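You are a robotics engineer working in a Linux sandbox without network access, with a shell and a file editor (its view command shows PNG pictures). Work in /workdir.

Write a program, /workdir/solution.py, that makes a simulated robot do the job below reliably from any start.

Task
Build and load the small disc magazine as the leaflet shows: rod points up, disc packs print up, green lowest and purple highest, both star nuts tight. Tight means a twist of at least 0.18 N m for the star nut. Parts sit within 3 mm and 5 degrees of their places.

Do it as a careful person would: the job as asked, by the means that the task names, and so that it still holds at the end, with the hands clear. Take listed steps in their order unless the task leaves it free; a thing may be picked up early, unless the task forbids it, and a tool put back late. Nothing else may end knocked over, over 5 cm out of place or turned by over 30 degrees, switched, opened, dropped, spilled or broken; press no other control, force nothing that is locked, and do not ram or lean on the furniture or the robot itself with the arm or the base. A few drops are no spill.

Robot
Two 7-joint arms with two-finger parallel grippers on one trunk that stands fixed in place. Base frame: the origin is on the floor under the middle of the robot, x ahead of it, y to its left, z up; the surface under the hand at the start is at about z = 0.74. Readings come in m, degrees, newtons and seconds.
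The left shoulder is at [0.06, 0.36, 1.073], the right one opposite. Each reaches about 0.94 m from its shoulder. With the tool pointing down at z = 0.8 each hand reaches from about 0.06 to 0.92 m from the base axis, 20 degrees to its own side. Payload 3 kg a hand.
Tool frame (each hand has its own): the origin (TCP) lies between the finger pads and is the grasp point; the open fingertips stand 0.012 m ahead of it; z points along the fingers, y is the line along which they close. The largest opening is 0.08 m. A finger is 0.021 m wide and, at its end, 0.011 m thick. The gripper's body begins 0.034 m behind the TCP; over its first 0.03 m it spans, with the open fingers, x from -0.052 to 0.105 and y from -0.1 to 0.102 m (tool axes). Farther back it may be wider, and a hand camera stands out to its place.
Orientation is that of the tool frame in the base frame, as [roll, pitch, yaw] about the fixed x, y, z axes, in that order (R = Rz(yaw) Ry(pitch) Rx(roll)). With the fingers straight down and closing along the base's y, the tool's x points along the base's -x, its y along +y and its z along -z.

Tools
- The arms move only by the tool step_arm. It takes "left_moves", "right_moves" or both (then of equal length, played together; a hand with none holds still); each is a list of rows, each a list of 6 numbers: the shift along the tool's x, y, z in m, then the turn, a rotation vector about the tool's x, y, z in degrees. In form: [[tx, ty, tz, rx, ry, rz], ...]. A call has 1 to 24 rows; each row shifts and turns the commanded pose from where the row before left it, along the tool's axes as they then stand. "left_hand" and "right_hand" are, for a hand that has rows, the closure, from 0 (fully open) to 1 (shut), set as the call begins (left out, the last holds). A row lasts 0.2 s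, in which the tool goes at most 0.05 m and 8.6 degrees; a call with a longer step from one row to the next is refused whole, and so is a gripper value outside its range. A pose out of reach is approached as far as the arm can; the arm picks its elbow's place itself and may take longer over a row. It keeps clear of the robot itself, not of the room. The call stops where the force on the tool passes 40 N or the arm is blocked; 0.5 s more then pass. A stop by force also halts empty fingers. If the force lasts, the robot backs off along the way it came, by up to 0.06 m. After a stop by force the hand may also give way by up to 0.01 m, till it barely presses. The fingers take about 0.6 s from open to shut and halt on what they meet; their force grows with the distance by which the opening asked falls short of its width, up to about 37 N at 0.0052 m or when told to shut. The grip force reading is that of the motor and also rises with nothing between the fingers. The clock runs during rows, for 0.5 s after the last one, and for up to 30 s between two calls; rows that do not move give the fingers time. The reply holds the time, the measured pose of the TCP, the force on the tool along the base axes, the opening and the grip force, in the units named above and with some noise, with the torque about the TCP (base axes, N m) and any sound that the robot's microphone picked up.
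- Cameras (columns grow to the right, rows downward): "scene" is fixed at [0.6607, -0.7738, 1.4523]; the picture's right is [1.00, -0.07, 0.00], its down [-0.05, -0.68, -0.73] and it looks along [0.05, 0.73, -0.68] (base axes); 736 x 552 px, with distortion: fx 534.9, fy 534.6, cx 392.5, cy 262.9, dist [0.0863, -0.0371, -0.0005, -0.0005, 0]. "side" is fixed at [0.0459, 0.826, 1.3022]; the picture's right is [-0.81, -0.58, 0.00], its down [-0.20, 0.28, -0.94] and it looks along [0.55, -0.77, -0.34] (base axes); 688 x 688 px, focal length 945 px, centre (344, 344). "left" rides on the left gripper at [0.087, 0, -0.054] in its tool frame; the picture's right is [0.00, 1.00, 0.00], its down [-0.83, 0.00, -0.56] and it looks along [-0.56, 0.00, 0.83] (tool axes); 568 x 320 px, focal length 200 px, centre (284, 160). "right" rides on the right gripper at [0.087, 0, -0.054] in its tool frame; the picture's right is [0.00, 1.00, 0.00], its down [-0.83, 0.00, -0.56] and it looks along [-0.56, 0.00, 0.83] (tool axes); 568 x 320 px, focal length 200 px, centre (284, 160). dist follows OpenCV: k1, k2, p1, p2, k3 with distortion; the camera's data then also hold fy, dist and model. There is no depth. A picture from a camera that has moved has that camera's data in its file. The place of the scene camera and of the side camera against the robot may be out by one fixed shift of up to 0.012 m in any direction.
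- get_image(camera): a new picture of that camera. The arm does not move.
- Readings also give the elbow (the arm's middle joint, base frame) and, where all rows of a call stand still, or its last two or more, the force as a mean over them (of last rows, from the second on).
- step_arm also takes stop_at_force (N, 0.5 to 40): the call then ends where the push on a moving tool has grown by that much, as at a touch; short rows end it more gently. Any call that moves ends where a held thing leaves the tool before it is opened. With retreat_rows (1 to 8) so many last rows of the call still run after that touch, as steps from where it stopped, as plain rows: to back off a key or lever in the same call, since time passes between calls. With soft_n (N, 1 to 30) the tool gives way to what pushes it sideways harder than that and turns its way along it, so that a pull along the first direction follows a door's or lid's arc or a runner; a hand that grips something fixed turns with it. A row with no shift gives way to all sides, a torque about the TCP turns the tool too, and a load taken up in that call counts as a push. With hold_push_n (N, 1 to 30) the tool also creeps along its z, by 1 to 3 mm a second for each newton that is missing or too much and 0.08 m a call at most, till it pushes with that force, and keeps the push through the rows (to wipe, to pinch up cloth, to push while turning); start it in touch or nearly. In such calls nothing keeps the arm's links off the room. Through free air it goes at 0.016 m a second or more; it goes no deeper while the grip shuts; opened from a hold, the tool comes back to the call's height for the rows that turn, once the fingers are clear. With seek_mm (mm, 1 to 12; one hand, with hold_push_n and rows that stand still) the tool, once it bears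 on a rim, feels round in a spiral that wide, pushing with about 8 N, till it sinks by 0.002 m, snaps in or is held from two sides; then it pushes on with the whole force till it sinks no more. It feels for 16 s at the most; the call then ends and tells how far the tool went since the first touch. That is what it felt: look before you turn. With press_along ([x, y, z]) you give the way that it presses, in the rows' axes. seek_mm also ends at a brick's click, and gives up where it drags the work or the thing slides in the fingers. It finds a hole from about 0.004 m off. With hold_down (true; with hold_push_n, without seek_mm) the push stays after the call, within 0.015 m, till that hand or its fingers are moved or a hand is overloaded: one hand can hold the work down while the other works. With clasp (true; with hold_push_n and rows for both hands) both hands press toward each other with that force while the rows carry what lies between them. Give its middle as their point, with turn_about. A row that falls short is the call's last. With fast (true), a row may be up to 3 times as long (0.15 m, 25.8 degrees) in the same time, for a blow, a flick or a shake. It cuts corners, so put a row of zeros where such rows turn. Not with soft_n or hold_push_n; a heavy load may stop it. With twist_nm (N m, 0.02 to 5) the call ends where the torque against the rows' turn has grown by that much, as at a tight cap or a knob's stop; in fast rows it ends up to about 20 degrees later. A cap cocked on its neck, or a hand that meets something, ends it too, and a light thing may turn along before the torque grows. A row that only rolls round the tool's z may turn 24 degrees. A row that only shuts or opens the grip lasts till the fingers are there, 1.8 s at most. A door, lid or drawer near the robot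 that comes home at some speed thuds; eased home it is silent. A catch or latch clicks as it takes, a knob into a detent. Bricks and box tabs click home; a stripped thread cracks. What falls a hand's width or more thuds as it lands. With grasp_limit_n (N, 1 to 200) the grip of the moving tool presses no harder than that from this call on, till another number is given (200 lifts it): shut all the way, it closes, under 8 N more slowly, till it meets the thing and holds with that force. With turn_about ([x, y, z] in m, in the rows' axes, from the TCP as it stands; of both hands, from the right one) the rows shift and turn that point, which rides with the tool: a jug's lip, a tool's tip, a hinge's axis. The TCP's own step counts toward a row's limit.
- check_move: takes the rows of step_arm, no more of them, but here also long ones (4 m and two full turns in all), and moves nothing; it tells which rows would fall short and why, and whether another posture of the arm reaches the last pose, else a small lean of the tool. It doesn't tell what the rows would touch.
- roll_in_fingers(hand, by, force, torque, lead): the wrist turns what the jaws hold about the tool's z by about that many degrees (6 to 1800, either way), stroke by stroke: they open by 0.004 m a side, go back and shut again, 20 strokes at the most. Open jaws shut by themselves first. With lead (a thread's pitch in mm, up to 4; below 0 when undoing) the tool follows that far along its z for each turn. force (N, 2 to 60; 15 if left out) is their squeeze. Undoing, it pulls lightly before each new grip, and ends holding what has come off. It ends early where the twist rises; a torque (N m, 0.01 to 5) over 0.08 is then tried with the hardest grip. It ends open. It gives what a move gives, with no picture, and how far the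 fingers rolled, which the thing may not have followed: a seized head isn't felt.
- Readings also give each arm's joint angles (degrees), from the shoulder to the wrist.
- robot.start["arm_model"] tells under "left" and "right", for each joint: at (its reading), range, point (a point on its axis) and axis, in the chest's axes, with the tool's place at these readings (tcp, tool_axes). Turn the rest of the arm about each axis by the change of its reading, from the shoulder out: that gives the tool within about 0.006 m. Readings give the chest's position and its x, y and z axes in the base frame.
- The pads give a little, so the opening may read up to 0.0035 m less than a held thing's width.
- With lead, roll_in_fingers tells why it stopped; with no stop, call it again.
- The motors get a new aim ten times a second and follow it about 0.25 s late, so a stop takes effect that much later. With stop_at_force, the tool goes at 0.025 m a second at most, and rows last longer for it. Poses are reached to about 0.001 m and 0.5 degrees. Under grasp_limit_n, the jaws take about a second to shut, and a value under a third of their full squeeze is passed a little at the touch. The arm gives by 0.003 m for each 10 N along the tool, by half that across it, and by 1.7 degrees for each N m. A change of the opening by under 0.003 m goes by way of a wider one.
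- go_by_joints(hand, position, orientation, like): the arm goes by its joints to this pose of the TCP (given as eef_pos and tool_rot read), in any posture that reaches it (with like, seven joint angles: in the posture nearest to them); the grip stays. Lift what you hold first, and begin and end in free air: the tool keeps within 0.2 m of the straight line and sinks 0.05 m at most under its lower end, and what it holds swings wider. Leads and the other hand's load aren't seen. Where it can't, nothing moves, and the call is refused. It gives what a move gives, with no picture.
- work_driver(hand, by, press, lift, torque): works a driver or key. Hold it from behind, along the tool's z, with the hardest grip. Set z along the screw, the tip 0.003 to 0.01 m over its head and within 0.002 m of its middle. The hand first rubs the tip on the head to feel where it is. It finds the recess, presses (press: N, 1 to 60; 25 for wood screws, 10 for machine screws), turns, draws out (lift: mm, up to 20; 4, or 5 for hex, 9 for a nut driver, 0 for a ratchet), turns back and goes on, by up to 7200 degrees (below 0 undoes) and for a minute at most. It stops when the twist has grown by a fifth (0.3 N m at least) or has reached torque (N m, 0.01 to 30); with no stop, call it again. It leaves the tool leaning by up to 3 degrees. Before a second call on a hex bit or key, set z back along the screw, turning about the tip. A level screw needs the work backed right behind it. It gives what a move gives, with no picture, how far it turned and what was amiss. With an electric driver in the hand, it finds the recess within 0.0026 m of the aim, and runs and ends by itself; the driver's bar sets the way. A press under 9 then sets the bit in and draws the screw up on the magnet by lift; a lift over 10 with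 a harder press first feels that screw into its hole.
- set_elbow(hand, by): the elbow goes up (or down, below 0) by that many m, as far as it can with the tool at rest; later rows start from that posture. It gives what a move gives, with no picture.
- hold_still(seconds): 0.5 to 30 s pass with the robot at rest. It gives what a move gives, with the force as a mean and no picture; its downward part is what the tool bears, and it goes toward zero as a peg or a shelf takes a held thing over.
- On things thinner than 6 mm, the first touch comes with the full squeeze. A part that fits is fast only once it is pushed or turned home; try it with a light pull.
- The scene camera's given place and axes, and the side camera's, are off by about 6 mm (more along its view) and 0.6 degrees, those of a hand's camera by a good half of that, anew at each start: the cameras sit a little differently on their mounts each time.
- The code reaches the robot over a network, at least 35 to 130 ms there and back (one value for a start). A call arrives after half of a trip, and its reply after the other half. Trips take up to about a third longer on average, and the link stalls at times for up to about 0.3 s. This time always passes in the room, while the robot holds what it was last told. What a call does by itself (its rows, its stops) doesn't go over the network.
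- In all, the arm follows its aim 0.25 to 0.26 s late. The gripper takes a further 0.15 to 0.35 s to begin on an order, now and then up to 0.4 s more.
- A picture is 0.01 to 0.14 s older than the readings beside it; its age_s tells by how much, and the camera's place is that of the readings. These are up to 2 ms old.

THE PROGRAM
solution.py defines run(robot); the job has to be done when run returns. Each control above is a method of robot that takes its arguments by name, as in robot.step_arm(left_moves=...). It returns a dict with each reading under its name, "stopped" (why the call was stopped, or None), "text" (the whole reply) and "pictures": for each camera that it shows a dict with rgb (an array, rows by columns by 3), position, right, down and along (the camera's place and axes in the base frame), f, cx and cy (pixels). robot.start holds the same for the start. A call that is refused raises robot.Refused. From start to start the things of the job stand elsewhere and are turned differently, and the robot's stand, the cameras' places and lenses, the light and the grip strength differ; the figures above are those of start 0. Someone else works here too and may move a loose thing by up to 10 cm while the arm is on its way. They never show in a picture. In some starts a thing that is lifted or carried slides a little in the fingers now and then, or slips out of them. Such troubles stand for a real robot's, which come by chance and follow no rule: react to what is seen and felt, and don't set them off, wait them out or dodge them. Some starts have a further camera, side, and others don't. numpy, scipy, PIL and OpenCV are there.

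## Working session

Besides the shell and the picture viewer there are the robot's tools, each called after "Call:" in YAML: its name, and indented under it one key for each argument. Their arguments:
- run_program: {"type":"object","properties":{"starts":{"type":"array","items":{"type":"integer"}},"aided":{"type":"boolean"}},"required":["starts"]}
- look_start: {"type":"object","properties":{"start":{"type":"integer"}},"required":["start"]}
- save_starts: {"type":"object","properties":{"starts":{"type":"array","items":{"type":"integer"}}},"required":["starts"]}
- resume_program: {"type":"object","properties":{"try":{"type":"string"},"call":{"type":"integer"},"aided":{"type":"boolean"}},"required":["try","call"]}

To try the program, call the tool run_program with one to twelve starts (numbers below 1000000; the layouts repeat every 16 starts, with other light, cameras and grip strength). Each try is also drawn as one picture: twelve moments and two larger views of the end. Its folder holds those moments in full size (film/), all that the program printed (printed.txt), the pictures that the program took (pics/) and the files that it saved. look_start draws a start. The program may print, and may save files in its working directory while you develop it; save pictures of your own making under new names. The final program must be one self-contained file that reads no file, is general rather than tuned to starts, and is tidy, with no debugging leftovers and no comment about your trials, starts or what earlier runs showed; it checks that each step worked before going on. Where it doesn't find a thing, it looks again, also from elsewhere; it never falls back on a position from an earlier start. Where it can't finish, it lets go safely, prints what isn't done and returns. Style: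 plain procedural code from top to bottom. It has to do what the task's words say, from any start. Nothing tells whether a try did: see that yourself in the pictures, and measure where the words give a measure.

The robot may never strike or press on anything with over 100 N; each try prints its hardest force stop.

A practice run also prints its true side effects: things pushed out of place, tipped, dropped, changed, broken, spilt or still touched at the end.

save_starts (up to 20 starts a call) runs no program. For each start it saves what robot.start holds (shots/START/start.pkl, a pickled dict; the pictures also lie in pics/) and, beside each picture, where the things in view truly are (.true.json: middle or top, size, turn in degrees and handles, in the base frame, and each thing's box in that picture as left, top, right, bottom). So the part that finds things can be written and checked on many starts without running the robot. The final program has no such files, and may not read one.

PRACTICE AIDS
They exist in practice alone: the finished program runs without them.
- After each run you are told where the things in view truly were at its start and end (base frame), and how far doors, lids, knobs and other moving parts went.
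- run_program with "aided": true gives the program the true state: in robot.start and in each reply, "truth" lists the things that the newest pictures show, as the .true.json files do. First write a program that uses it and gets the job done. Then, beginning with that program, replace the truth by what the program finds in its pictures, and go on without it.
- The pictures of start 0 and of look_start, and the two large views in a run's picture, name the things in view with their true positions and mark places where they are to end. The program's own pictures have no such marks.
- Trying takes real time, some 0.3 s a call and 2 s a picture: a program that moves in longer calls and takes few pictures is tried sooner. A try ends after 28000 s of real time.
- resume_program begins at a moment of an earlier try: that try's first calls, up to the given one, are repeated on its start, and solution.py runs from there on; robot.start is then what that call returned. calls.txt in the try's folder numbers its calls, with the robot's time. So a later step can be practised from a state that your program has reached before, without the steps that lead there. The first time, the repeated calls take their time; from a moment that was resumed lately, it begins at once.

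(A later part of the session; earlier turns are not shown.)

View /workdir/v/a.png

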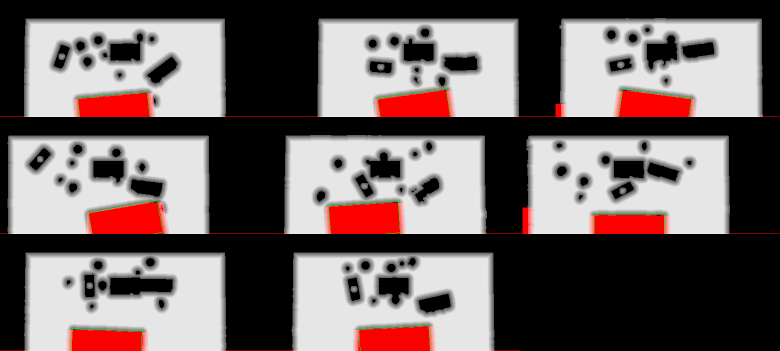

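```bash
cd /workdir && ls && wc -l p*.py && cat p1.py
```

```text
__pycache__
ba0.py
c1.py
c2.py
c3.py
c4.py
c5.py
c6.py
c7.py
cases
cases.py
data.py
dev.py
dev_solution.py
devlib.py
ed.py
exp1.py
exp2.py
exp3.py
geo.py
handviz.py
harness.py
lost.py
mk.sh
modes.json
motion.py
moved.py
old
ortho.py
p1.py
p2.py
p3.py
p4.py
p5.py
p6.py
pics
pp.py
prog.py
prog_v1.py
rp.py
runs
safe_v1.py
sheet.py
shots
showlog.py
sl.py
slides.py
solution.py
start0
t.py
t1.py
t10.py
t11.py
t12.py
t2.py
t3.py
t4.py
t5.py
t6.py
t7.py
t8.py
t9.py
tab.py
touches.py
v
viz.py
   329 p1.py
   179 p2.py
   201 p3.py
   316 p4.py
   268 p5.py
   270 p6.py
     7 pp.py
  1563 prog.py
   985 prog_v1.py
  4118 total
"""Builds and loads the small disc magazine: lift cylinder, lift plate, four guide rods,
the green, red and purple disc packs, the ring plate and two star nuts."""
import functools
import itertools

import cv2
import numpy as np
from numpy.linalg import inv, norm
from scipy.spatial.transform import Rotation

# ---------------------------------------------------------------- the robot

HANDS = {"left": 1, "right": -1}
OTHER = {"left": "right", "right": "left"}
ARM, WRIST_OFFSET, HAND_LENGTH = 0.716, 0.088, 0.207
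OPEN = 0.08
STILL = [0.0] * 6
UP = np.array([0, 0, 1.0])
DOWN = np.diag([-1.0, 1, -1, 1])

# ---------------------------------------------------------------- the parts

TABLE = 0.74
ROD_HOLES = [(x, y) for x in (0.018, -0.018) for y in (0.0255, -0.0255)]
POSTS = [(0, -0.052), (0, 0.052)]
ROD_TAPER = (0.096, 0.106), (1, 0.4)
BLOCK_HOLES = {"rod 1": -0.069, "rod 2": -0.023, "rod 3": 0.023, "rod 4": 0.069}
PACKS = ("green", "red", "purple")
LOOSE = ("block", "ring", *PACKS, "plate", "cylinder", "nut 1", "nut 2")
STEPS = ("cylinder", "plate", "rod", "rod", "rod", "rod", *PACKS, "ring", "nut", "nut")

# How the colour changes across an outline, from outside to inside; ANY takes every change.
LIGHT, DARK, ANY = (0.4, 0.4, 0.4), (-0.4, -0.4, -0.4), (0, 0, 0)
PALE, BLUE, YELLOW, GREEN, RED, PURPLE = (-0.3, 0, 1), (-1, 0, 1), (1, 0, -1), (-1, 1, 0), (1, -1, 0), (0, -1, 1)

# Each part is a list of upright prisms: x, y, half length, half width, corner radius, foot, top, edge colour.
# A prism without height is an outline on a face that looks up; one without a colour is not looked for.
SHAPES = {
    "base": [(0, 0, 0.0497, 0.0897, 0.004, 0.0005, 0.007, DARK), (0, 0, 0.0341, 0.0662, 0.004, 0.0272, 0.0272, LIGHT),
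             (0, 0, 0.0341, 0.0662, 0.004, 0.007, 0.0272, None), (0, 0, 0.0133, 0.0133, 0.0133, 0.0265, 0.0265, DARK)]
            + [(x, y, 0.0054, 0.0054, 0.0054, 0.0267, 0.0267, DARK) for x, y in ROD_HOLES]
            + [(x, y, 0.007, 0.007, 0.007, 0.07, 0.105, ANY) for x, y in POSTS]
            + [(x, y, 0.0027, 0.0027, 0.0027, 0.105, 0.1205, ANY) for x, y in POSTS],
    "block": [(0, 0, 0.095, 0.03, 0.004, 0.0274, 0.0274, PALE), (0, 0, 0.095, 0.03, 0.004, 0, 0.0274, None)],
    "rod": [(0, 0, 0.005, 0.005, 0.005, 0, 0.106, ANY)],
    "cylinder": [(0, 0, 0.0125, 0.0125, 0.0125, 0.001, 0.034, BLUE), (0, 0, 0.0089, 0.0089, 0.0089, 0.0355, 0.0355, YELLOW),
                 (0, 0, 0.004, 0.004, 0.004, 0.037, 0.049, None)],
    "plate": [(0, 0, 0.0245, 0.0245, 0.0245, 0.0128, 0.0128, PALE), (0, 0, 0.0048, 0.0048, 0.0048, 0.0134, 0.0134, DARK),
              (0, 0, 0.0245, 0.0245, 0.0245, 0, 0.0134, None)],
    "green": [(0, 0, 0.0246, 0.0246, 0.0246, 0.0006, 0.0143, GREEN)],
    "red": [(0, 0, 0.0246, 0.0246, 0.0246, 0.0006, 0.0143, RED)],
    "purple": [(0, 0, 0.0246, 0.0246, 0.0246, 0.0006, 0.0143, PURPLE)],
    "ring": [(0, 0, 0.0286, 0.0656, 0.008, 0, 0.0091, DARK)],
    "nut": [(0, 0, 0.0135, 0.0135, 0.0135, 0.0065, 0.0172, RED), (0, 0, 0.0032, 0.0032, 0.0032, 0.0172, 0.0172, DARK),
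            (0, 0, 0.0095, 0.0095, 0.0095, 0, 0.0065, None)],
}

# Colours as log(red / green) and log(blue / green), taken against the wood of the table.
HUES = {"wood": (0, 0), "grey": (-0.15, 0.29), "blue": (-0.32, 0.78), "green": (-0.68, -0.04),
        "red": (0.75, 0.24), "purple": (0.16, 0.83), "orange": (0.48, -0.34)}

state = {}


class Mishap(Exception):
    """A step went wrong and is to be begun again."""


class Stuck(Exception):
    """The job cannot be finished."""


def call(name, **arguments):
    reply = getattr(state["robot"], name)(**arguments)
    if "left_eef_pos" in reply:
        state["reading"] = reply
    return reply


def reading(hand, name):
    return state["reading"][hand + "_" + name]


def kind_of(name):
    return name.split()[0]


# ---------------------------------------------------------------- geometry
# Frames are 4 x 4 matrices, or stacks of them. A part's origin is the middle of its underside.

def unit(vectors):
    return vectors / (norm(vectors, axis=-1, keepdims=True) + 1e-12)


def rotated(vectors):
    """Frames at the origin, turned by rotation vectors in degrees."""
    vectors = np.array(vectors, float)
    frames = np.tile(np.eye(4), vectors.shape[:-1] + (1, 1))
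    frames[..., :3, :3] = Rotation.from_rotvec(vectors.reshape(-1, 3), degrees=True).as_matrix().reshape(vectors.shape + (3,))
    return frames


def turn(axis, degrees):
    return rotated(np.multiply.outer(degrees, np.eye(3)["xyz".index(axis)]))


def shifted(frames, by):
    offsets = np.zeros(np.shape(by)[:-1] + (4, 4))
    offsets[..., :3, 3] = by
    return frames + offsets


def upright(x, y, z=0.0, yaw=0.0):
    return shifted(turn("z", yaw), (x, y, z))


def at_height(frame, z):
    return shifted(frame, (z - frame[2, 3]) * UP)


def heading(frames):
    return np.degrees(np.arctan2(frames[..., 1, 0], frames[..., 0, 0]))


def is_upright(frame):
    return frame[2, 2] > 0.9999


def carried(frames, points):
    return np.asarray(points) @ np.swapaxes(frames[..., :3, :3], -1, -2) + frames[..., None, :3, 3]


def outside(x, y, half_x, half_y, radius):
    """Signed distance from the outline of a rounded rectangle."""
    x, y = np.abs(x) - half_x + radius, np.abs(y) - half_y + radius
    return np.hypot(np.maximum(x, 0), np.maximum(y, 0)) + np.minimum(np.maximum(x, y), 0) - radius


@functools.cache
def rim(half_x, half_y, radius):
    """Points and outward normals along a rounded rectangle."""
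    angles = np.linspace(0, 2 * np.pi, int(18 + 1000 * radius), endpoint=False)
    normals = np.c_[np.cos(angles), np.sin(angles)]
    if radius == half_x == half_y:
        return normals * radius, normals
    points, normals = [], []
    for side in (-1, 1):
        points += [(side * half_x, y) for y in np.linspace(-1, 1, int(600 * half_y)) * (half_y - radius)]
        normals += [(side, 0)] * (len(points) - len(normals))
        points += [(x, side * half_y) for x in np.linspace(-1, 1, int(600 * half_x)) * (half_x - radius)]
        normals += [(0, side)] * (len(points) - len(normals))
    return np.array(points), np.array(normals, float)


@functools.cache
def skin(kind):
    """Points on the sides of a loose part."""
    points = []
    for _, _, half_x, half_y, radius, foot, top, _ in SHAPES[kind]:
        around = rim(half_x, half_y, radius)[0]
        if top > foot:
            points += [(*point, z) for index, z in enumerate(np.linspace(foot, top, int((top - foot) / 0.007) + 2))
                       for point in around[index % 4::4]]
    return np.array(points)


def tool_of(hand):
    angles = Rotation.from_euler("xyz", reading(hand, "tool_rot"), degrees=True)
    return shifted(rotated(angles.as_rotvec(degrees=True)), reading(hand, "eef_pos"))


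def shoulder(hand):
    return np.add(state["robot"].start["chest position"], state["robot"].start["arm_model"][hand]["point"][0])


def bearing(hand, places):
    away = np.asarray(places)[..., :2] - shoulder(hand)[:2]
    return np.degrees(np.arctan2(away[..., 1], away[..., 0]))


def as_poses(hand, tools, last_joint=-45):
    """Tool frames as x, y, z, lean about x and y, and yaw on the turn that puts the last joint nearest to that angle."""
    axis = tools[..., :3, 2]
    lean = unit(np.cross(axis, UP)) * np.degrees(np.arccos(np.clip(-axis[..., 2:], -1, 1)))
    middle = bearing(hand, tools[..., :3, 3]) + HANDS[hand] * last_joint
    yaw = middle + (heading(rotated(-lean) @ tools @ DOWN) - middle + 180) % 360 - 180
    return np.concatenate([tools[..., :3, 3], lean[..., :2], yaw[..., None]], -1)


def as_tools(poses):
    poses = np.asarray(poses, float)
    return shifted(rotated(poses[..., 3:] * (1, 1, 0)) @ turn("z", poses[..., 5]) @ DOWN, poses[..., :3])


def wrist(hand, tools):
    axis = tools[..., :3, 2]
    flange = tools[..., :3, 3] - HAND_LENGTH * axis
    return flange - WRIST_OFFSET * unit(np.cross(axis, np.cross(flange - shoulder(hand), axis)))


def spare_reach(hand, tools):
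    return ARM - norm(wrist(hand, tools) - shoulder(hand), axis=-1)


def within_reach(hand, tools, spare):
    """The tool frames, drawn in toward the shoulder where the arm is too short for them."""
    inward = unit((shoulder(hand) - tools[..., :3, 3]) * (1, 1, 0))
    for _ in range(3):
        tools = shifted(tools, inward * np.maximum(spare - spare_reach(hand, tools), 0)[..., None])
    return tools


# ---------------------------------------------------------------- pictures

def finger_corners(width):
    return [np.array([(x, side * (width / 2 + out), z) for x in (-0.0105, 0.0105)
                      for out, z in ((0, 0.012), (0.011, 0.012), (0, -0.034), (0.026, -0.034))]) for side in (-1, 1)]


def lens(view):
    """Place, axes and zoom of a view's camera, corrected by what is known of its mount."""
    mount = state["mounts"].get(view["hand"], np.zeros(7))
    return (view["position"] + view["axes"] @ mount[:3],
            view["axes"] @ Rotation.from_rotvec(mount[3:6]).as_matrix(), 1 + mount[6])


def project(view, points):
    eye, axes, zoom = lens(view)
    local = (points - eye) @ axes
    flat = local[..., :2] / np.maximum(local[..., 2:], 1e-3)
    square = np.minimum(np.sum(flat ** 2, -1, keepdims=True), 1)
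    return view["centre"] + zoom * view["focal"] * flat * (1 + view["dist"][0] * square + view["dist"][1] * square ** 2)


def sample(image, pixels, method=cv2.INTER_LINEAR):
    return cv2.remap(image, np.float32(np.clip(pixels, -9, 9999)), None, method)


def paint(mask, view, points, margin):
    """Clears the part of a picture's mask that the hull of the points covers, with a margin in pixels."""
    hull = cv2.convexHull(np.int32(np.clip(project(view, points), -9999, 9999) + 0.5))
    cv2.fillPoly(mask, [hull], 0)
    cv2.polylines(mask, [hull], True, 0, 2 * margin)


def as_view(hand, picture):
    rgb = np.float32(picture["rgb"])
    logs = np.log(rgb + 8)
    hue = (logs[..., [0, 2]] - logs[..., 1:2]).reshape(-1, 2)
    warm = (np.abs(hue[:, 0] - 0.18) < 0.17) & (np.abs(hue[:, 1] + 0.36) < 0.2)
    view = {"hand": hand, "maps": {}, "rgb": cv2.GaussianBlur(rgb, (0, 0), 0.7), "position": np.array(picture["position"]),
            "axes": Rotation.from_matrix(np.c_[picture["right"], picture["down"], picture["along"]]).as_matrix(),
            "focal": np.array([picture["f"], picture.get("fy", picture["f"])]), "dist": picture.get("dist", (0, 0)),
            "centre": np.array([picture["cx"], picture["cy"]]) - 0.5, "clear": np.zeros(rgb.shape[:2], np.float32),
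            "wood": np.median(logs.reshape(-1, 3)[warm] if warm.any() else logs.reshape(-1, 3), axis=0)}
    view["clear"][2:-20, 2:-2] = 1
    for corners in finger_corners(reading(hand, "width")):
        paint(view["clear"], view, carried(tool_of(hand), corners), 3 if hand in state["mounts"] else 15)
    return view


def look(hand):
    return as_view(hand, call("get_image", camera=hand)["pictures"][hand])


def colour_masks(view, rgb):
    """One mask for each colour, from pixels of that view."""
    logs = np.log(rgb + 8) - view["wood"]
    hue = logs[..., [0, 2]] - logs[..., 1:2]
    nearest = np.argmin([np.sum((hue - colour) ** 2, -1) for colour in HUES.values()], axis=0)
    black = (logs.mean(-1) < -0.75) & (nearest < 2)
    return dict({name: ~black & (nearest == index) for index, name in enumerate(HUES)}, black=black)


# ---------------------------------------------------------------- finding upright parts roughly, by colour and size

CELL = 0.003
MAP_X, MAP_Y = np.meshgrid(np.arange(0.42, 1.12, CELL), np.arange(-0.78, 0.78, CELL), indexing="ij")

# For each part: its colour, the height at which that is mapped, the turns to try and the least score.
SEARCH = {"base": ("black", 0.007, range(-90, 90, 6), 0.45), "block": ("grey", 0.02, range(0, 180, 6), 0.5),
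          "ring": ("black", 0.007, range(0, 180, 6), 0.5), "plate": ("grey", 0.011, [0], 0.55),
          "cylinder": ("blue", 0.02, [0], 0.2), "nut": ("orange", 0.013, [0], 0.35),
          **{colour: (colour, 0.011, [0], 0.35) for colour in PACKS}}


def colour_maps(view, height):
    """The view as seen from straight above at that height over the table, as one mask for each colour."""
    pixels = project(view, np.dstack([MAP_X, MAP_Y, np.full_like(MAP_X, TABLE + height)]))
    clear = sample(view["clear"], pixels) > 0.5
    return {name: np.float32(clear & mask) for name, mask in colour_masks(view, sample(view["rgb"], pixels)).items()}


def stencils(kind, yaw):
    """Weights that score a part's colour against its surroundings, and the band around the part."""
    size = SHAPES[kind][0][2:5]
    cells = int((np.hypot(*size[:2]) + 0.016) / CELL)
    across, along = np.mgrid[-cells:cells + 1, -cells:cells + 1] * CELL
    x, y = np.moveaxis(np.dstack([across, along]) @ turn("z", yaw)[:2, :2], -1, 0)
    edge = outside(x, y, *size)
    body, band = edge < -0.001, (edge > 0.004) & (edge < 0.016)
    core = {"base": outside(x, y, 0.0343, 0.0663, 0), "ring": np.hypot(x, y) - 0.021}.get(kind)
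    if core is None:
        weights = body / body.sum() - band / band.sum()
    else:
        body, hole = body & (core > 0.002), core < -0.005
        weights = body / body.sum() - 0.6 * band / band.sum() - 0.6 * hole / hole.sum()
    return np.float32(weights), np.float32(band / band.sum())


def candidates(kind, view):
    """The likeliest places of a part on the table in one view, as (score, frame)."""
    colour, height, yaws, least = SEARCH[kind]
    if height not in view["maps"]:
        view["maps"][height] = colour_maps(view, height)
    maps = view["maps"][height]
    scores = np.array([cv2.filter2D(maps[colour], -1, stencils(kind, yaw)[0], borderType=cv2.BORDER_CONSTANT) for yaw in yaws])
    best, found = scores.max(0), []
    for _ in range(8):
        cell = np.unravel_index(best.argmax(), best.shape)
        if best[cell] < least:
            break
        yaw = yaws[scores[:, cell[0], cell[1]].argmax()]
        band = stencils(kind, yaw)[1]
        wood = np.sum(band * cv2.getRectSubPix(maps["wood"], band.shape, (float(cell[1]), float(cell[0]))))
        if wood > 0.2:
            found.append((best[cell] + 0.2 * wood, upright(MAP_X[cell], MAP_Y[cell], TABLE, yaw)))
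        best[np.hypot(MAP_X - MAP_X[cell], MAP_Y - MAP_Y[cell]) < 1.7 * max(SHAPES[kind][0][2:4])] = 0
    return found
```

```bash
cd /workdir && cat p2.py p3.py
```

```text
# ---------------------------------------------------------------- the room that known things take up

def obstacles(without=()):
    """Rows of x, y, cosine and sine of the turn, half length, half width, corner radius and top for all known things."""
    rows = []
    for name, frame in state["things"].items():
        if name not in without and is_upright(frame):
            rows += [[*carried(frame, [(x, y, 0)])[0, :2], *frame[:2, 0], *np.add(size, 0.0004), frame[2, 3] + top + 0.0007]
                     for x, y, *size, _, top, _ in SHAPES[kind_of(name)]]
        elif name not in without:
            rows += [[x, y, 1, 0, 0.004, 0.004, 0.004, z + 0.003] for x, y, z in carried(frame, skin(kind_of(name)))]
    return np.array(rows)


def offsets(points, prisms):
    """How far each point (columns) is beside each prism (rows), and how far above its top."""
    x, y, cos, sin, half_x, half_y, radius, top = prisms.T[:, :, None]
    x, y = points[:, 0] - x, points[:, 1] - y
    return outside(cos * x + sin * y, cos * y - sin * x, half_x, half_y, radius), points[:, 2] - top


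def distances(points, prisms):
    side, above = offsets(points, prisms)
    return np.where((side > 0) & (above > 0), np.hypot(side, above), np.maximum(side, above))


def stands_on_table(frame):
    return is_upright(frame) and frame[2, 3] < TABLE + 0.001


# ---------------------------------------------------------------- fitting a part's outline to pictures

FREE = np.diag([0.005] * 3 + [0.1] * 3)


def outline(prisms, eye):
    """Rows of point, outward normal, tangent and edge colour for a part seen from eye, in the part's frame."""
    rows = []
    for x, y, half_x, half_y, radius, foot, top, colour in prisms:
        points, normals = rim(half_x, half_y, radius)
        points = points + (x, y)
        facing = np.sum(normals * (eye[:2] - points), axis=1) > 0
        for height, side, seen in ((foot, -1, eye[2] < foot < top), (top, 1, eye[2] > top)):
            rows += [[*point, height, *normal * seen, side * (not seen), -normal[1], normal[0], 0, *colour]
                     for point, normal in zip(points[facing != seen], normals[facing != seen]) if foot < top or eye[2] > top]
        sight = eye[:2] - (x, y)
        if half_x == radius and top - foot > 0.011 and np.hypot(*sight) > 2 * radius:
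            for side in (-1, 1):
                angle = np.arctan2(sight[1], sight[0]) + side * np.arccos(radius / np.hypot(*sight))
                rows += [[x + radius * np.cos(angle), y + radius * np.sin(angle), height, np.cos(angle), np.sin(angle), 0, 0, 0, 1, *colour]
                         for height in np.arange(foot + 0.002, top - 0.001, 0.003)]
    return np.array(rows).reshape(-1, 12)


def seen_outline(name, frame, view):
    """The rows of a part's outline that a view shows. Off the bare table its edges may have any colour, and may be hidden."""
    eye, prisms = lens(view)[0], SHAPES[kind_of(name)]
    local_eye = carried(inv(frame), [eye])[0]
    if stands_on_table(frame):
        rows = outline([prism for prism in prisms if prism[-1]], local_eye)
    else:
        rows = outline([(*prism[:-1], ANY) for prism in prisms], local_eye)
        ahead = rows[:, :3] + np.multiply.outer((0.002, 0.005, 0.01, 0.02, 0.035), unit(local_eye - rows[:, :3]))
        ahead = ahead.reshape(-1, 3)
        hidden = distances(carried(frame, ahead), obstacles([name])).min(0) < -0.001
        for _, _, half_x, half_y, radius, foot, top, _ in prisms:
            hidden |= (outside(*ahead.T[:2], half_x, half_y, radius) < -0.001) & (ahead[:, 2] > foot) & (ahead[:, 2] < top)
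        rows = rows[~hidden.reshape(5, -1).any(0)]
    if kind_of(name) == "rod":
        rows[:, :2] *= np.interp(rows[:, 2:3], *ROD_TAPER)
    return rows[sample(view["clear"], project(view, carried(frame, rows[None, :, :3])))[0] > 0.5] if len(rows) else rows


def edge_profiles(name, frame, view, span):
    """Outline points, their pixels, the ways across the outline, and the edge strength up to span pixels from it."""
    rows = seen_outline(name, frame, view)
    if len(rows) < 8:
        return None
    pixels = project(view, carried(frame, rows[:, :3]))
    outward, along = (project(view, carried(frame, rows[:, :3] + 1e-4 * rows[:, k:k + 3])) - pixels for k in (3, 6))
    across = unit(along[:, ::-1] * (-1, 1))
    across *= np.sign(np.sum(across * outward, axis=1, keepdims=True))
    steps = np.arange(-4 * span - 2, 4 * span + 3) / 4
    colours = sample(view["rgb"], pixels[:, None] + across[:, None] * steps[:, None], cv2.INTER_CUBIC)
    change = (colours[:, :-4] - colours[:, 4:]) * 100 / np.exp(view["wood"].mean())
    any_change = 1.4 * norm(change - 0.88 * change.mean(-1, keepdims=True), axis=-1)
    strength = np.where(rows[:, 9:].any(1)[:, None], np.sum(change * rows[:, None, 9:], -1), any_change)
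    return rows[:, :3], pixels, across, strength


def matches(name, frame, view, span):
    """The edges found near the outline: view, part points, pixels, ways across and the share of points that lie on one."""
    profiles = edge_profiles(name, frame, view, span)
    if profiles is None:
        return view, np.zeros((0, 3)), np.zeros((0, 2)), np.zeros((0, 2)), 0.0
    points, pixels, across, strength = profiles
    peak = np.clip(strength.argmax(1), 1, strength.shape[1] - 2)
    before, top, after = (strength[np.arange(len(peak)), peak + k] for k in (-1, 0, 1))
    offset = (peak + 0.5 * (before - after) / np.minimum(before - 2 * top + after, -1e-6)) / 4 - span
    good = (top > 2.5) & (top >= before) & (top >= after)
    return view, points[good], (pixels + across * offset[:, None])[good], across[good], np.mean(good & (np.abs(offset) < 1.2))


def slopes(view, points, across, pivot):
    """How far edge points move across the outline, in pixels, for each shift and turn about the pivot."""
    pixels = project(view, points)
    shift = np.stack([np.sum((project(view, points + 1e-5 * axis) - pixels) * across, 1) / 1e-5 for axis in np.eye(3)], axis=1)
    return np.c_[shift, np.cross(points - pivot, shift)]


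def displaced(frames, twists):
    """Frames shifted, and turned about their origins, by twists in metres and radians."""
    moved = rotated(np.degrees(twists[..., 3:])) @ shifted(frames, -frames[..., :3, 3])
    return shifted(moved, frames[..., :3, 3] + twists[..., :3])


def adjust(frame, sights, freedom, hands=()):
    """Moves the frame along the twists in freedom, and the camera mounts of the given hands, onto the matched edges."""
    spread = np.array([0.005] * 3 + [0.008] * 3 + [0.003])
    for _ in range(5):
        design, misses = [], []
        for view, points, found, across, _ in sights:
            points = carried(frame, points)
            pixels = project(view, points)
            eye, axes, _ = lens(view)
            seen = slopes(view, points, across, eye)
            mount = np.c_[-seen[:, :3] @ axes, -seen[:, 3:] @ axes, np.sum((pixels - view["centre"]) * across, 1)] * spread
            design.append(np.hstack([slopes(view, points, across, frame[:3, 3]) @ freedom.T]
                                    + [mount * (view["hand"] == hand) for hand in hands]))
            misses.append(np.sum((found - pixels) * across, 1))
        design, misses = np.vstack(design), np.concatenate(misses)
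        if not len(misses):
            break
        weighted = design.T / (0.25 + misses ** 2 * min(1, 0.25 / np.median(misses ** 2 + 1e-6)))
        so_far = np.concatenate([np.zeros(len(freedom))] + [state["mounts"][hand] / spread for hand in hands])
        step = np.linalg.solve(weighted @ design + np.eye(len(so_far)), weighted @ misses - so_far)
        frame = displaced(frame, step[:len(freedom)] @ freedom)
        for hand, change in zip(hands, step[len(freedom):].reshape(-1, 7)):
            state["mounts"][hand] += change * spread
    return frame


def is_round(name):
    return kind_of(name) not in ("base", "block", "ring")


def level_freedom(name, frame):
    """The ways in which a part can move without changing its height or tilt, as twists of a likely size."""
    return np.diag([0.01, 0.01, 0, 0, 0, 0.0 if is_round(name) and is_upright(frame) else 0.1])[[0, 1, 5]]


def fit(name, frame, view, search=0.6):
    """The frame near the given one at which the part's outline lies on edges, and the share of it that does."""
    span, freedom = 14, level_freedom(name, frame)
    profiles = edge_profiles(name, frame, view, span)
    if profiles is None:
        return frame, 0.0
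    points, _, across, strength = profiles
    strength = np.sqrt(np.clip(cv2.blur(np.float32(strength), (5, 1)), 0, 30))
    strength[:, [0, -1]] = 0
    steps = np.linspace(-search, search, 25)
    trials = np.stack(np.meshgrid(steps, steps, steps[::3] * freedom[2].any()), -1).reshape(-1, 3) @ freedom
    moves = np.clip(trials @ slopes(view, carried(frame, points), across, frame[:3, 3]).T, -span, span)
    frame = displaced(frame, trials[strength[np.arange(len(points)), np.int32(4 * (moves + span) + 0.5)].sum(1).argmax()])
    frame = fit_all(name, frame, [view], freedom)
    return frame, support_of(name, frame, [view])


def fit_all(name, frame, views, freedom):
    """The frame moved, along the twists in freedom, onto the edges close by in all the views."""
    for span in (3, 2, 2):
        frame = adjust(frame, [matches(name, frame, view, span) for view in views], freedom)
    return frame


def support_of(name, frame, views):
    return np.mean([matches(name, frame, view, 2)[-1] for view in views])


# ---------------------------------------------------------------- the room that a hand takes up

GAP = 0.004


def ball_box(low, high, radius):
    """Balls (x, y, z, radius) that line the inside of a box."""
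    ranges = [np.linspace(a + radius, b - radius, int((b - a - 2 * radius) / (1.4 * radius)) + 2) for a, b in zip(low, high)]
    grid = np.stack(np.meshgrid(*ranges), -1).reshape(-1, 3)
    grid = grid[((grid == grid.min(0)) | (grid == grid.max(0))).any(1)]
    return np.c_[grid, np.full(len(grid), radius)]


BODY = np.vstack([ball_box((-0.031, -0.1, -0.075), (0.031, 0.102, -0.034), 0.007),
                  ball_box((-0.052, -0.016, -0.09), (-0.03, 0.016, -0.045), 0.006),
                  ball_box((0.075, -0.0135, -0.085), (0.11, 0.0135, -0.048), 0.006),
                  np.linspace((0.03, 0, -0.095, 0.007), (0.085, 0, -0.064, 0.007), 8),
                  [(0, side * 0.054, -0.08, 0.0555) for side in (-1, 1)], [(0, side * 0.04, -0.148, 0.04) for side in (-1, 1)],
                  [(0, 0, -0.078, 0.042), (0, 0, -0.112, 0.061)], np.linspace((0, 0, -0.15, 0.048), (0, 0, -0.24, 0.055), 4)])
FINGER = np.array([(x, out, z, 0.003) for x in np.linspace(-0.0075, 0.0075, 4) for z in np.linspace(0.009, -0.034, 9)
                   for out in (0.003, 0.009 + 0.33 * (0.009 - z))])

# Balls of wrist and forearm: how far inward along the sixth joint's axis, how far back along the forearm, and radius.
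FOREARM = np.array([(-0.005, 0, 0.058), (0.04, 0, 0.058), (0.08, 0, 0.058),
                    (0.075, 0.06, 0.04), (0.075, 0.12, 0.04), (0.06, 0.18, 0.04), (0.01, 0.24, 0.06)])


def arm_balls(hand, tools, width):
    """Balls that fill the fingers, then the hand, the wrist and the forearm."""
    finger = FINGER + (0, width / 2, 0, 0)
    balls = np.vstack([finger, finger * (1, -1, 1, 1), BODY])
    joint, axis = wrist(hand, tools), tools[..., :3, 2]
    forearm = unit(unit(joint - shoulder(hand)) - 0.27 * UP)
    inward = HANDS[hand] * unit(np.cross(axis, forearm))
    link = (joint + tools[..., :3, 3] - HAND_LENGTH * axis) / 2
    arm = np.stack([link] + [joint + out * inward - back * forearm for out, back, _ in FOREARM], -2)
    centres = np.concatenate([carried(tools, balls[:, :3]), arm], -2)
    radii = np.r_[balls[:, 3], 0.055, FOREARM[:, 2]]
    return np.concatenate([centres, np.broadcast_to(radii[:, None], centres.shape[:-1] + (1,))], -1)


def leaflet_gap(balls):
    x, y, z, radius = balls.T
    return 0.85 * (np.interp(y, MAP_Y[0], state["far edge"]) - x) + 0.5 * (z - TABLE) - radius - 0.005


def gaps_of(balls, prisms):
    """The distance of each ball from the things on the table and from the leaflet, up to 2 cm."""
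    gaps = np.minimum(leaflet_gap(balls), 0.02)
    low = balls[:, 2] - balls[:, 3] < prisms[:, -1].max() + 0.02
    gaps[low] = np.minimum(gaps[low], distances(balls[low], prisms).min(0) - balls[low, 3])
    return gaps


def room(hand, tool, width, prisms):
    """The least distance of the arm from the things on the table and from the leaflet, and of the hand's body from the table."""
    balls = arm_balls(hand, tool, width)
    return min(gaps_of(balls, prisms).min(), (balls[:, 2] - balls[:, 3])[2 * len(FINGER):].min() - TABLE - 0.004)


def lift_needed(balls, prisms, margin=0.015):
    """How far balls have to rise to pass over the things, the leaflet and the table."""
    side, above = offsets(balls, prisms)
    wanted = balls[:, 3] + margin
    over = np.where(side < wanted, np.sqrt(np.maximum(wanted ** 2 - np.maximum(side, 0) ** 2, 0)) - above, 0)
    return max(over.max(), 2 * (margin - leaflet_gap(balls).min()), TABLE + 0.035 - (balls[:, 2] - balls[:, 3]).min())


# ---------------------------------------------------------------- moving

TRAVEL_HEIGHT = 0.93


def pose_of(hand):
    return as_poses(hand, tool_of(hand), reading(hand, "joint angles")[6])


def check_hold():
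    held = state["held"]
    if held and reading(held["hand"], "width") < held["width"] - 0.003:
        state["missing"][held["name"]] = tool_of(held["hand"]) @ held["frame"]
        state["held"] = None
        raise Mishap("The %s slipped out of the fingers." % held["name"])


def spaced(way, step, angle):
    """The way of poses in even steps of at most that length and angle."""
    change = np.diff(way, axis=0)
    effort = np.maximum(norm(change[:, :3], axis=1) / step, (norm(change[:, 3:5], axis=1) + np.abs(change[:, 5])) / angle)
    effort = np.r_[0, np.cumsum(effort + 1e-9)]
    marks = np.linspace(0, effort[-1], int(effort[-1]) + 2)
    return np.column_stack([np.interp(marks, effort, column) for column in way.T])


def line(hand, goal):
    """Poses along a line from the tool to the goal, bent inward where that would be out of reach."""
    way = np.linspace(pose_of(hand), as_poses(hand, goal), 60)
    spare = min(0.02, *spare_reach(hand, as_tools(way[[0, -1]]))) - 0.002
    way[1:-1, :3] = within_reach(hand, as_tools(way[1:-1]), spare)[:, :3, 3]
    return way


def follow(hand, way, step, rest=2, **options):
    """Moves the tool along a way of poses. True if it touched something while feeling for it."""
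    tools = as_tools(spaced(way, step, min(8, 300 * step)))
    steps = inv(tools[:-1]) @ tools[1:]
    rows = np.c_[steps[:, :3, 3], Rotation.from_matrix(steps[:, :3, :3]).as_rotvec(degrees=True)].tolist() + [STILL] * rest
    for first in range(0, len(rows), 24):
        stopped = call("step_arm", **{hand + "_moves": rows[first:first + 24]}, **options)["stopped"]
        check_hold()
        if stopped and "stop_at_force" not in options:
            raise Mishap("The %s arm was stopped: %s" % (hand, stopped))
        if stopped:
            return True
    return False


def move(hand, goal, step=0.04, rest=2, **options):
    return follow(hand, line(hand, goal), step, rest, **options)


def feel_to(hand, goal, force, step=0.005):
    """Moves the tool gently to the goal, or till it touches something. True if it touched."""
    return move(hand, goal, step, 0, stop_at_force=force)


def settle(hand, tool, point=(0, 0, 0), tolerance=0.0003):
    """Works off the error that a move leaves, so that a point riding with the tool is where that frame would put it."""
    for gain in (1, 0.7, 0.7, 0.7, 0.7):
        now = pose_of(hand)
        error = as_poses(hand, tool) - now
        if np.abs(error[3:]).max() < 0.45:
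            error = np.r_[(carried(tool, [point]) - carried(tool_of(hand), [point]))[0], 0, 0, 0]
            if np.hypot(*error[:2]) < tolerance and abs(error[2]) < 0.0008:
                return
        if norm(error[:3]) > 0.015:
            raise Mishap("The %s arm fell short of its aim." % hand)
        if follow(hand, np.array([now, now + gain * error]), 0.04, stop_at_force=8):
            return


def set_jaws(hand, width):
    call("step_arm", **{hand + "_moves": [STILL], hand + "_hand": float(np.clip(1 - width / OPEN, 0, 1))})


def rise(hand, z=TRAVEL_HEIGHT):
    """Lifts the tool straight up, slowly at first."""
    if tool_of(hand)[2, 3] < z - 0.02:
        move(hand, shifted(tool_of(hand), 0.02 * UP), 0.007, 0)
        move(hand, within_reach(hand, at_height(tool_of(hand), z), 0), 0.025, 0)


def park(hand):
    goal = upright(0.5, 0.42 * HANDS[hand], 1.05) @ DOWN
    if norm((tool_of(hand) - goal)[:3, 3]) > 0.03:
        rise(hand)
        move(hand, goal, rest=0)


def make_way(hand, goal):
    """Parks the other hand if it is near the goal of this one, or near the middle."""
    other = OTHER[hand]
    if HANDS[other] * (tool_of(other) - goal)[1, 3] < 0.45 or HANDS[other] * tool_of(other)[1, 3] < 0.25:
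        park(other)


def look_from(hand, goal):
    """Goes over everything on the table to a pose high above it, opens the fingers and takes a picture."""
    rise(hand, min(goal[2, 3], TRAVEL_HEIGHT))
    make_way(hand, goal)
    move(hand, within_reach(hand, goal, 0.005), **{hand + "_hand": 0.0})
    return look(hand)


def carry(goal):
    """Carries the held part to the goal of the tool or over it, no higher than it takes to clear everything."""
    held, prisms = state["held"], obstacles()
    hand, points = held["hand"], skin(kind_of(held["name"]))
    way = spaced(line(hand, goal), 0.008, 3)
    part_balls = np.pad(carried(as_tools(way) @ held["frame"], points), ((0, 0), (0, 0), (0, 1)), constant_values=0.001)
    heights = way[:, 2] + [lift_needed(np.vstack([arm_balls(hand, tool, held["width"]), balls]), prisms)
                           for tool, balls in zip(as_tools(way), part_balls)]
    heights = cv2.dilate(heights[None], np.ones((1, 7), np.uint8))[0]
    way[:, 2] = np.minimum(np.maximum.accumulate(heights), np.maximum.accumulate(heights[::-1])[::-1])
    rise(hand, way[0, 2])
    make_way(hand, goal)
    follow(hand, np.vstack([pose_of(hand), way]), 0.02)


def approach(hand, tool, width, prisms, height):
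    """Comes down from above to that height over a tool frame, feeling its way where the hand has little room."""
    lift = height
    while tool[2, 3] + lift < tool_of(hand)[2, 3] - 0.01 and room(hand, shifted(tool, lift * UP), width, prisms) < 0.012:
        lift += 0.01
    move(hand, shifted(tool, lift * UP), 0.02)
    if lift > height:
        settle(hand, shifted(tool, lift * UP), tolerance=0.0008)
        if feel_to(hand, at_height(tool_of(hand), tool[2, 3] + height), 4):
            raise Mishap("The %s hand met something on its way down." % hand)
```

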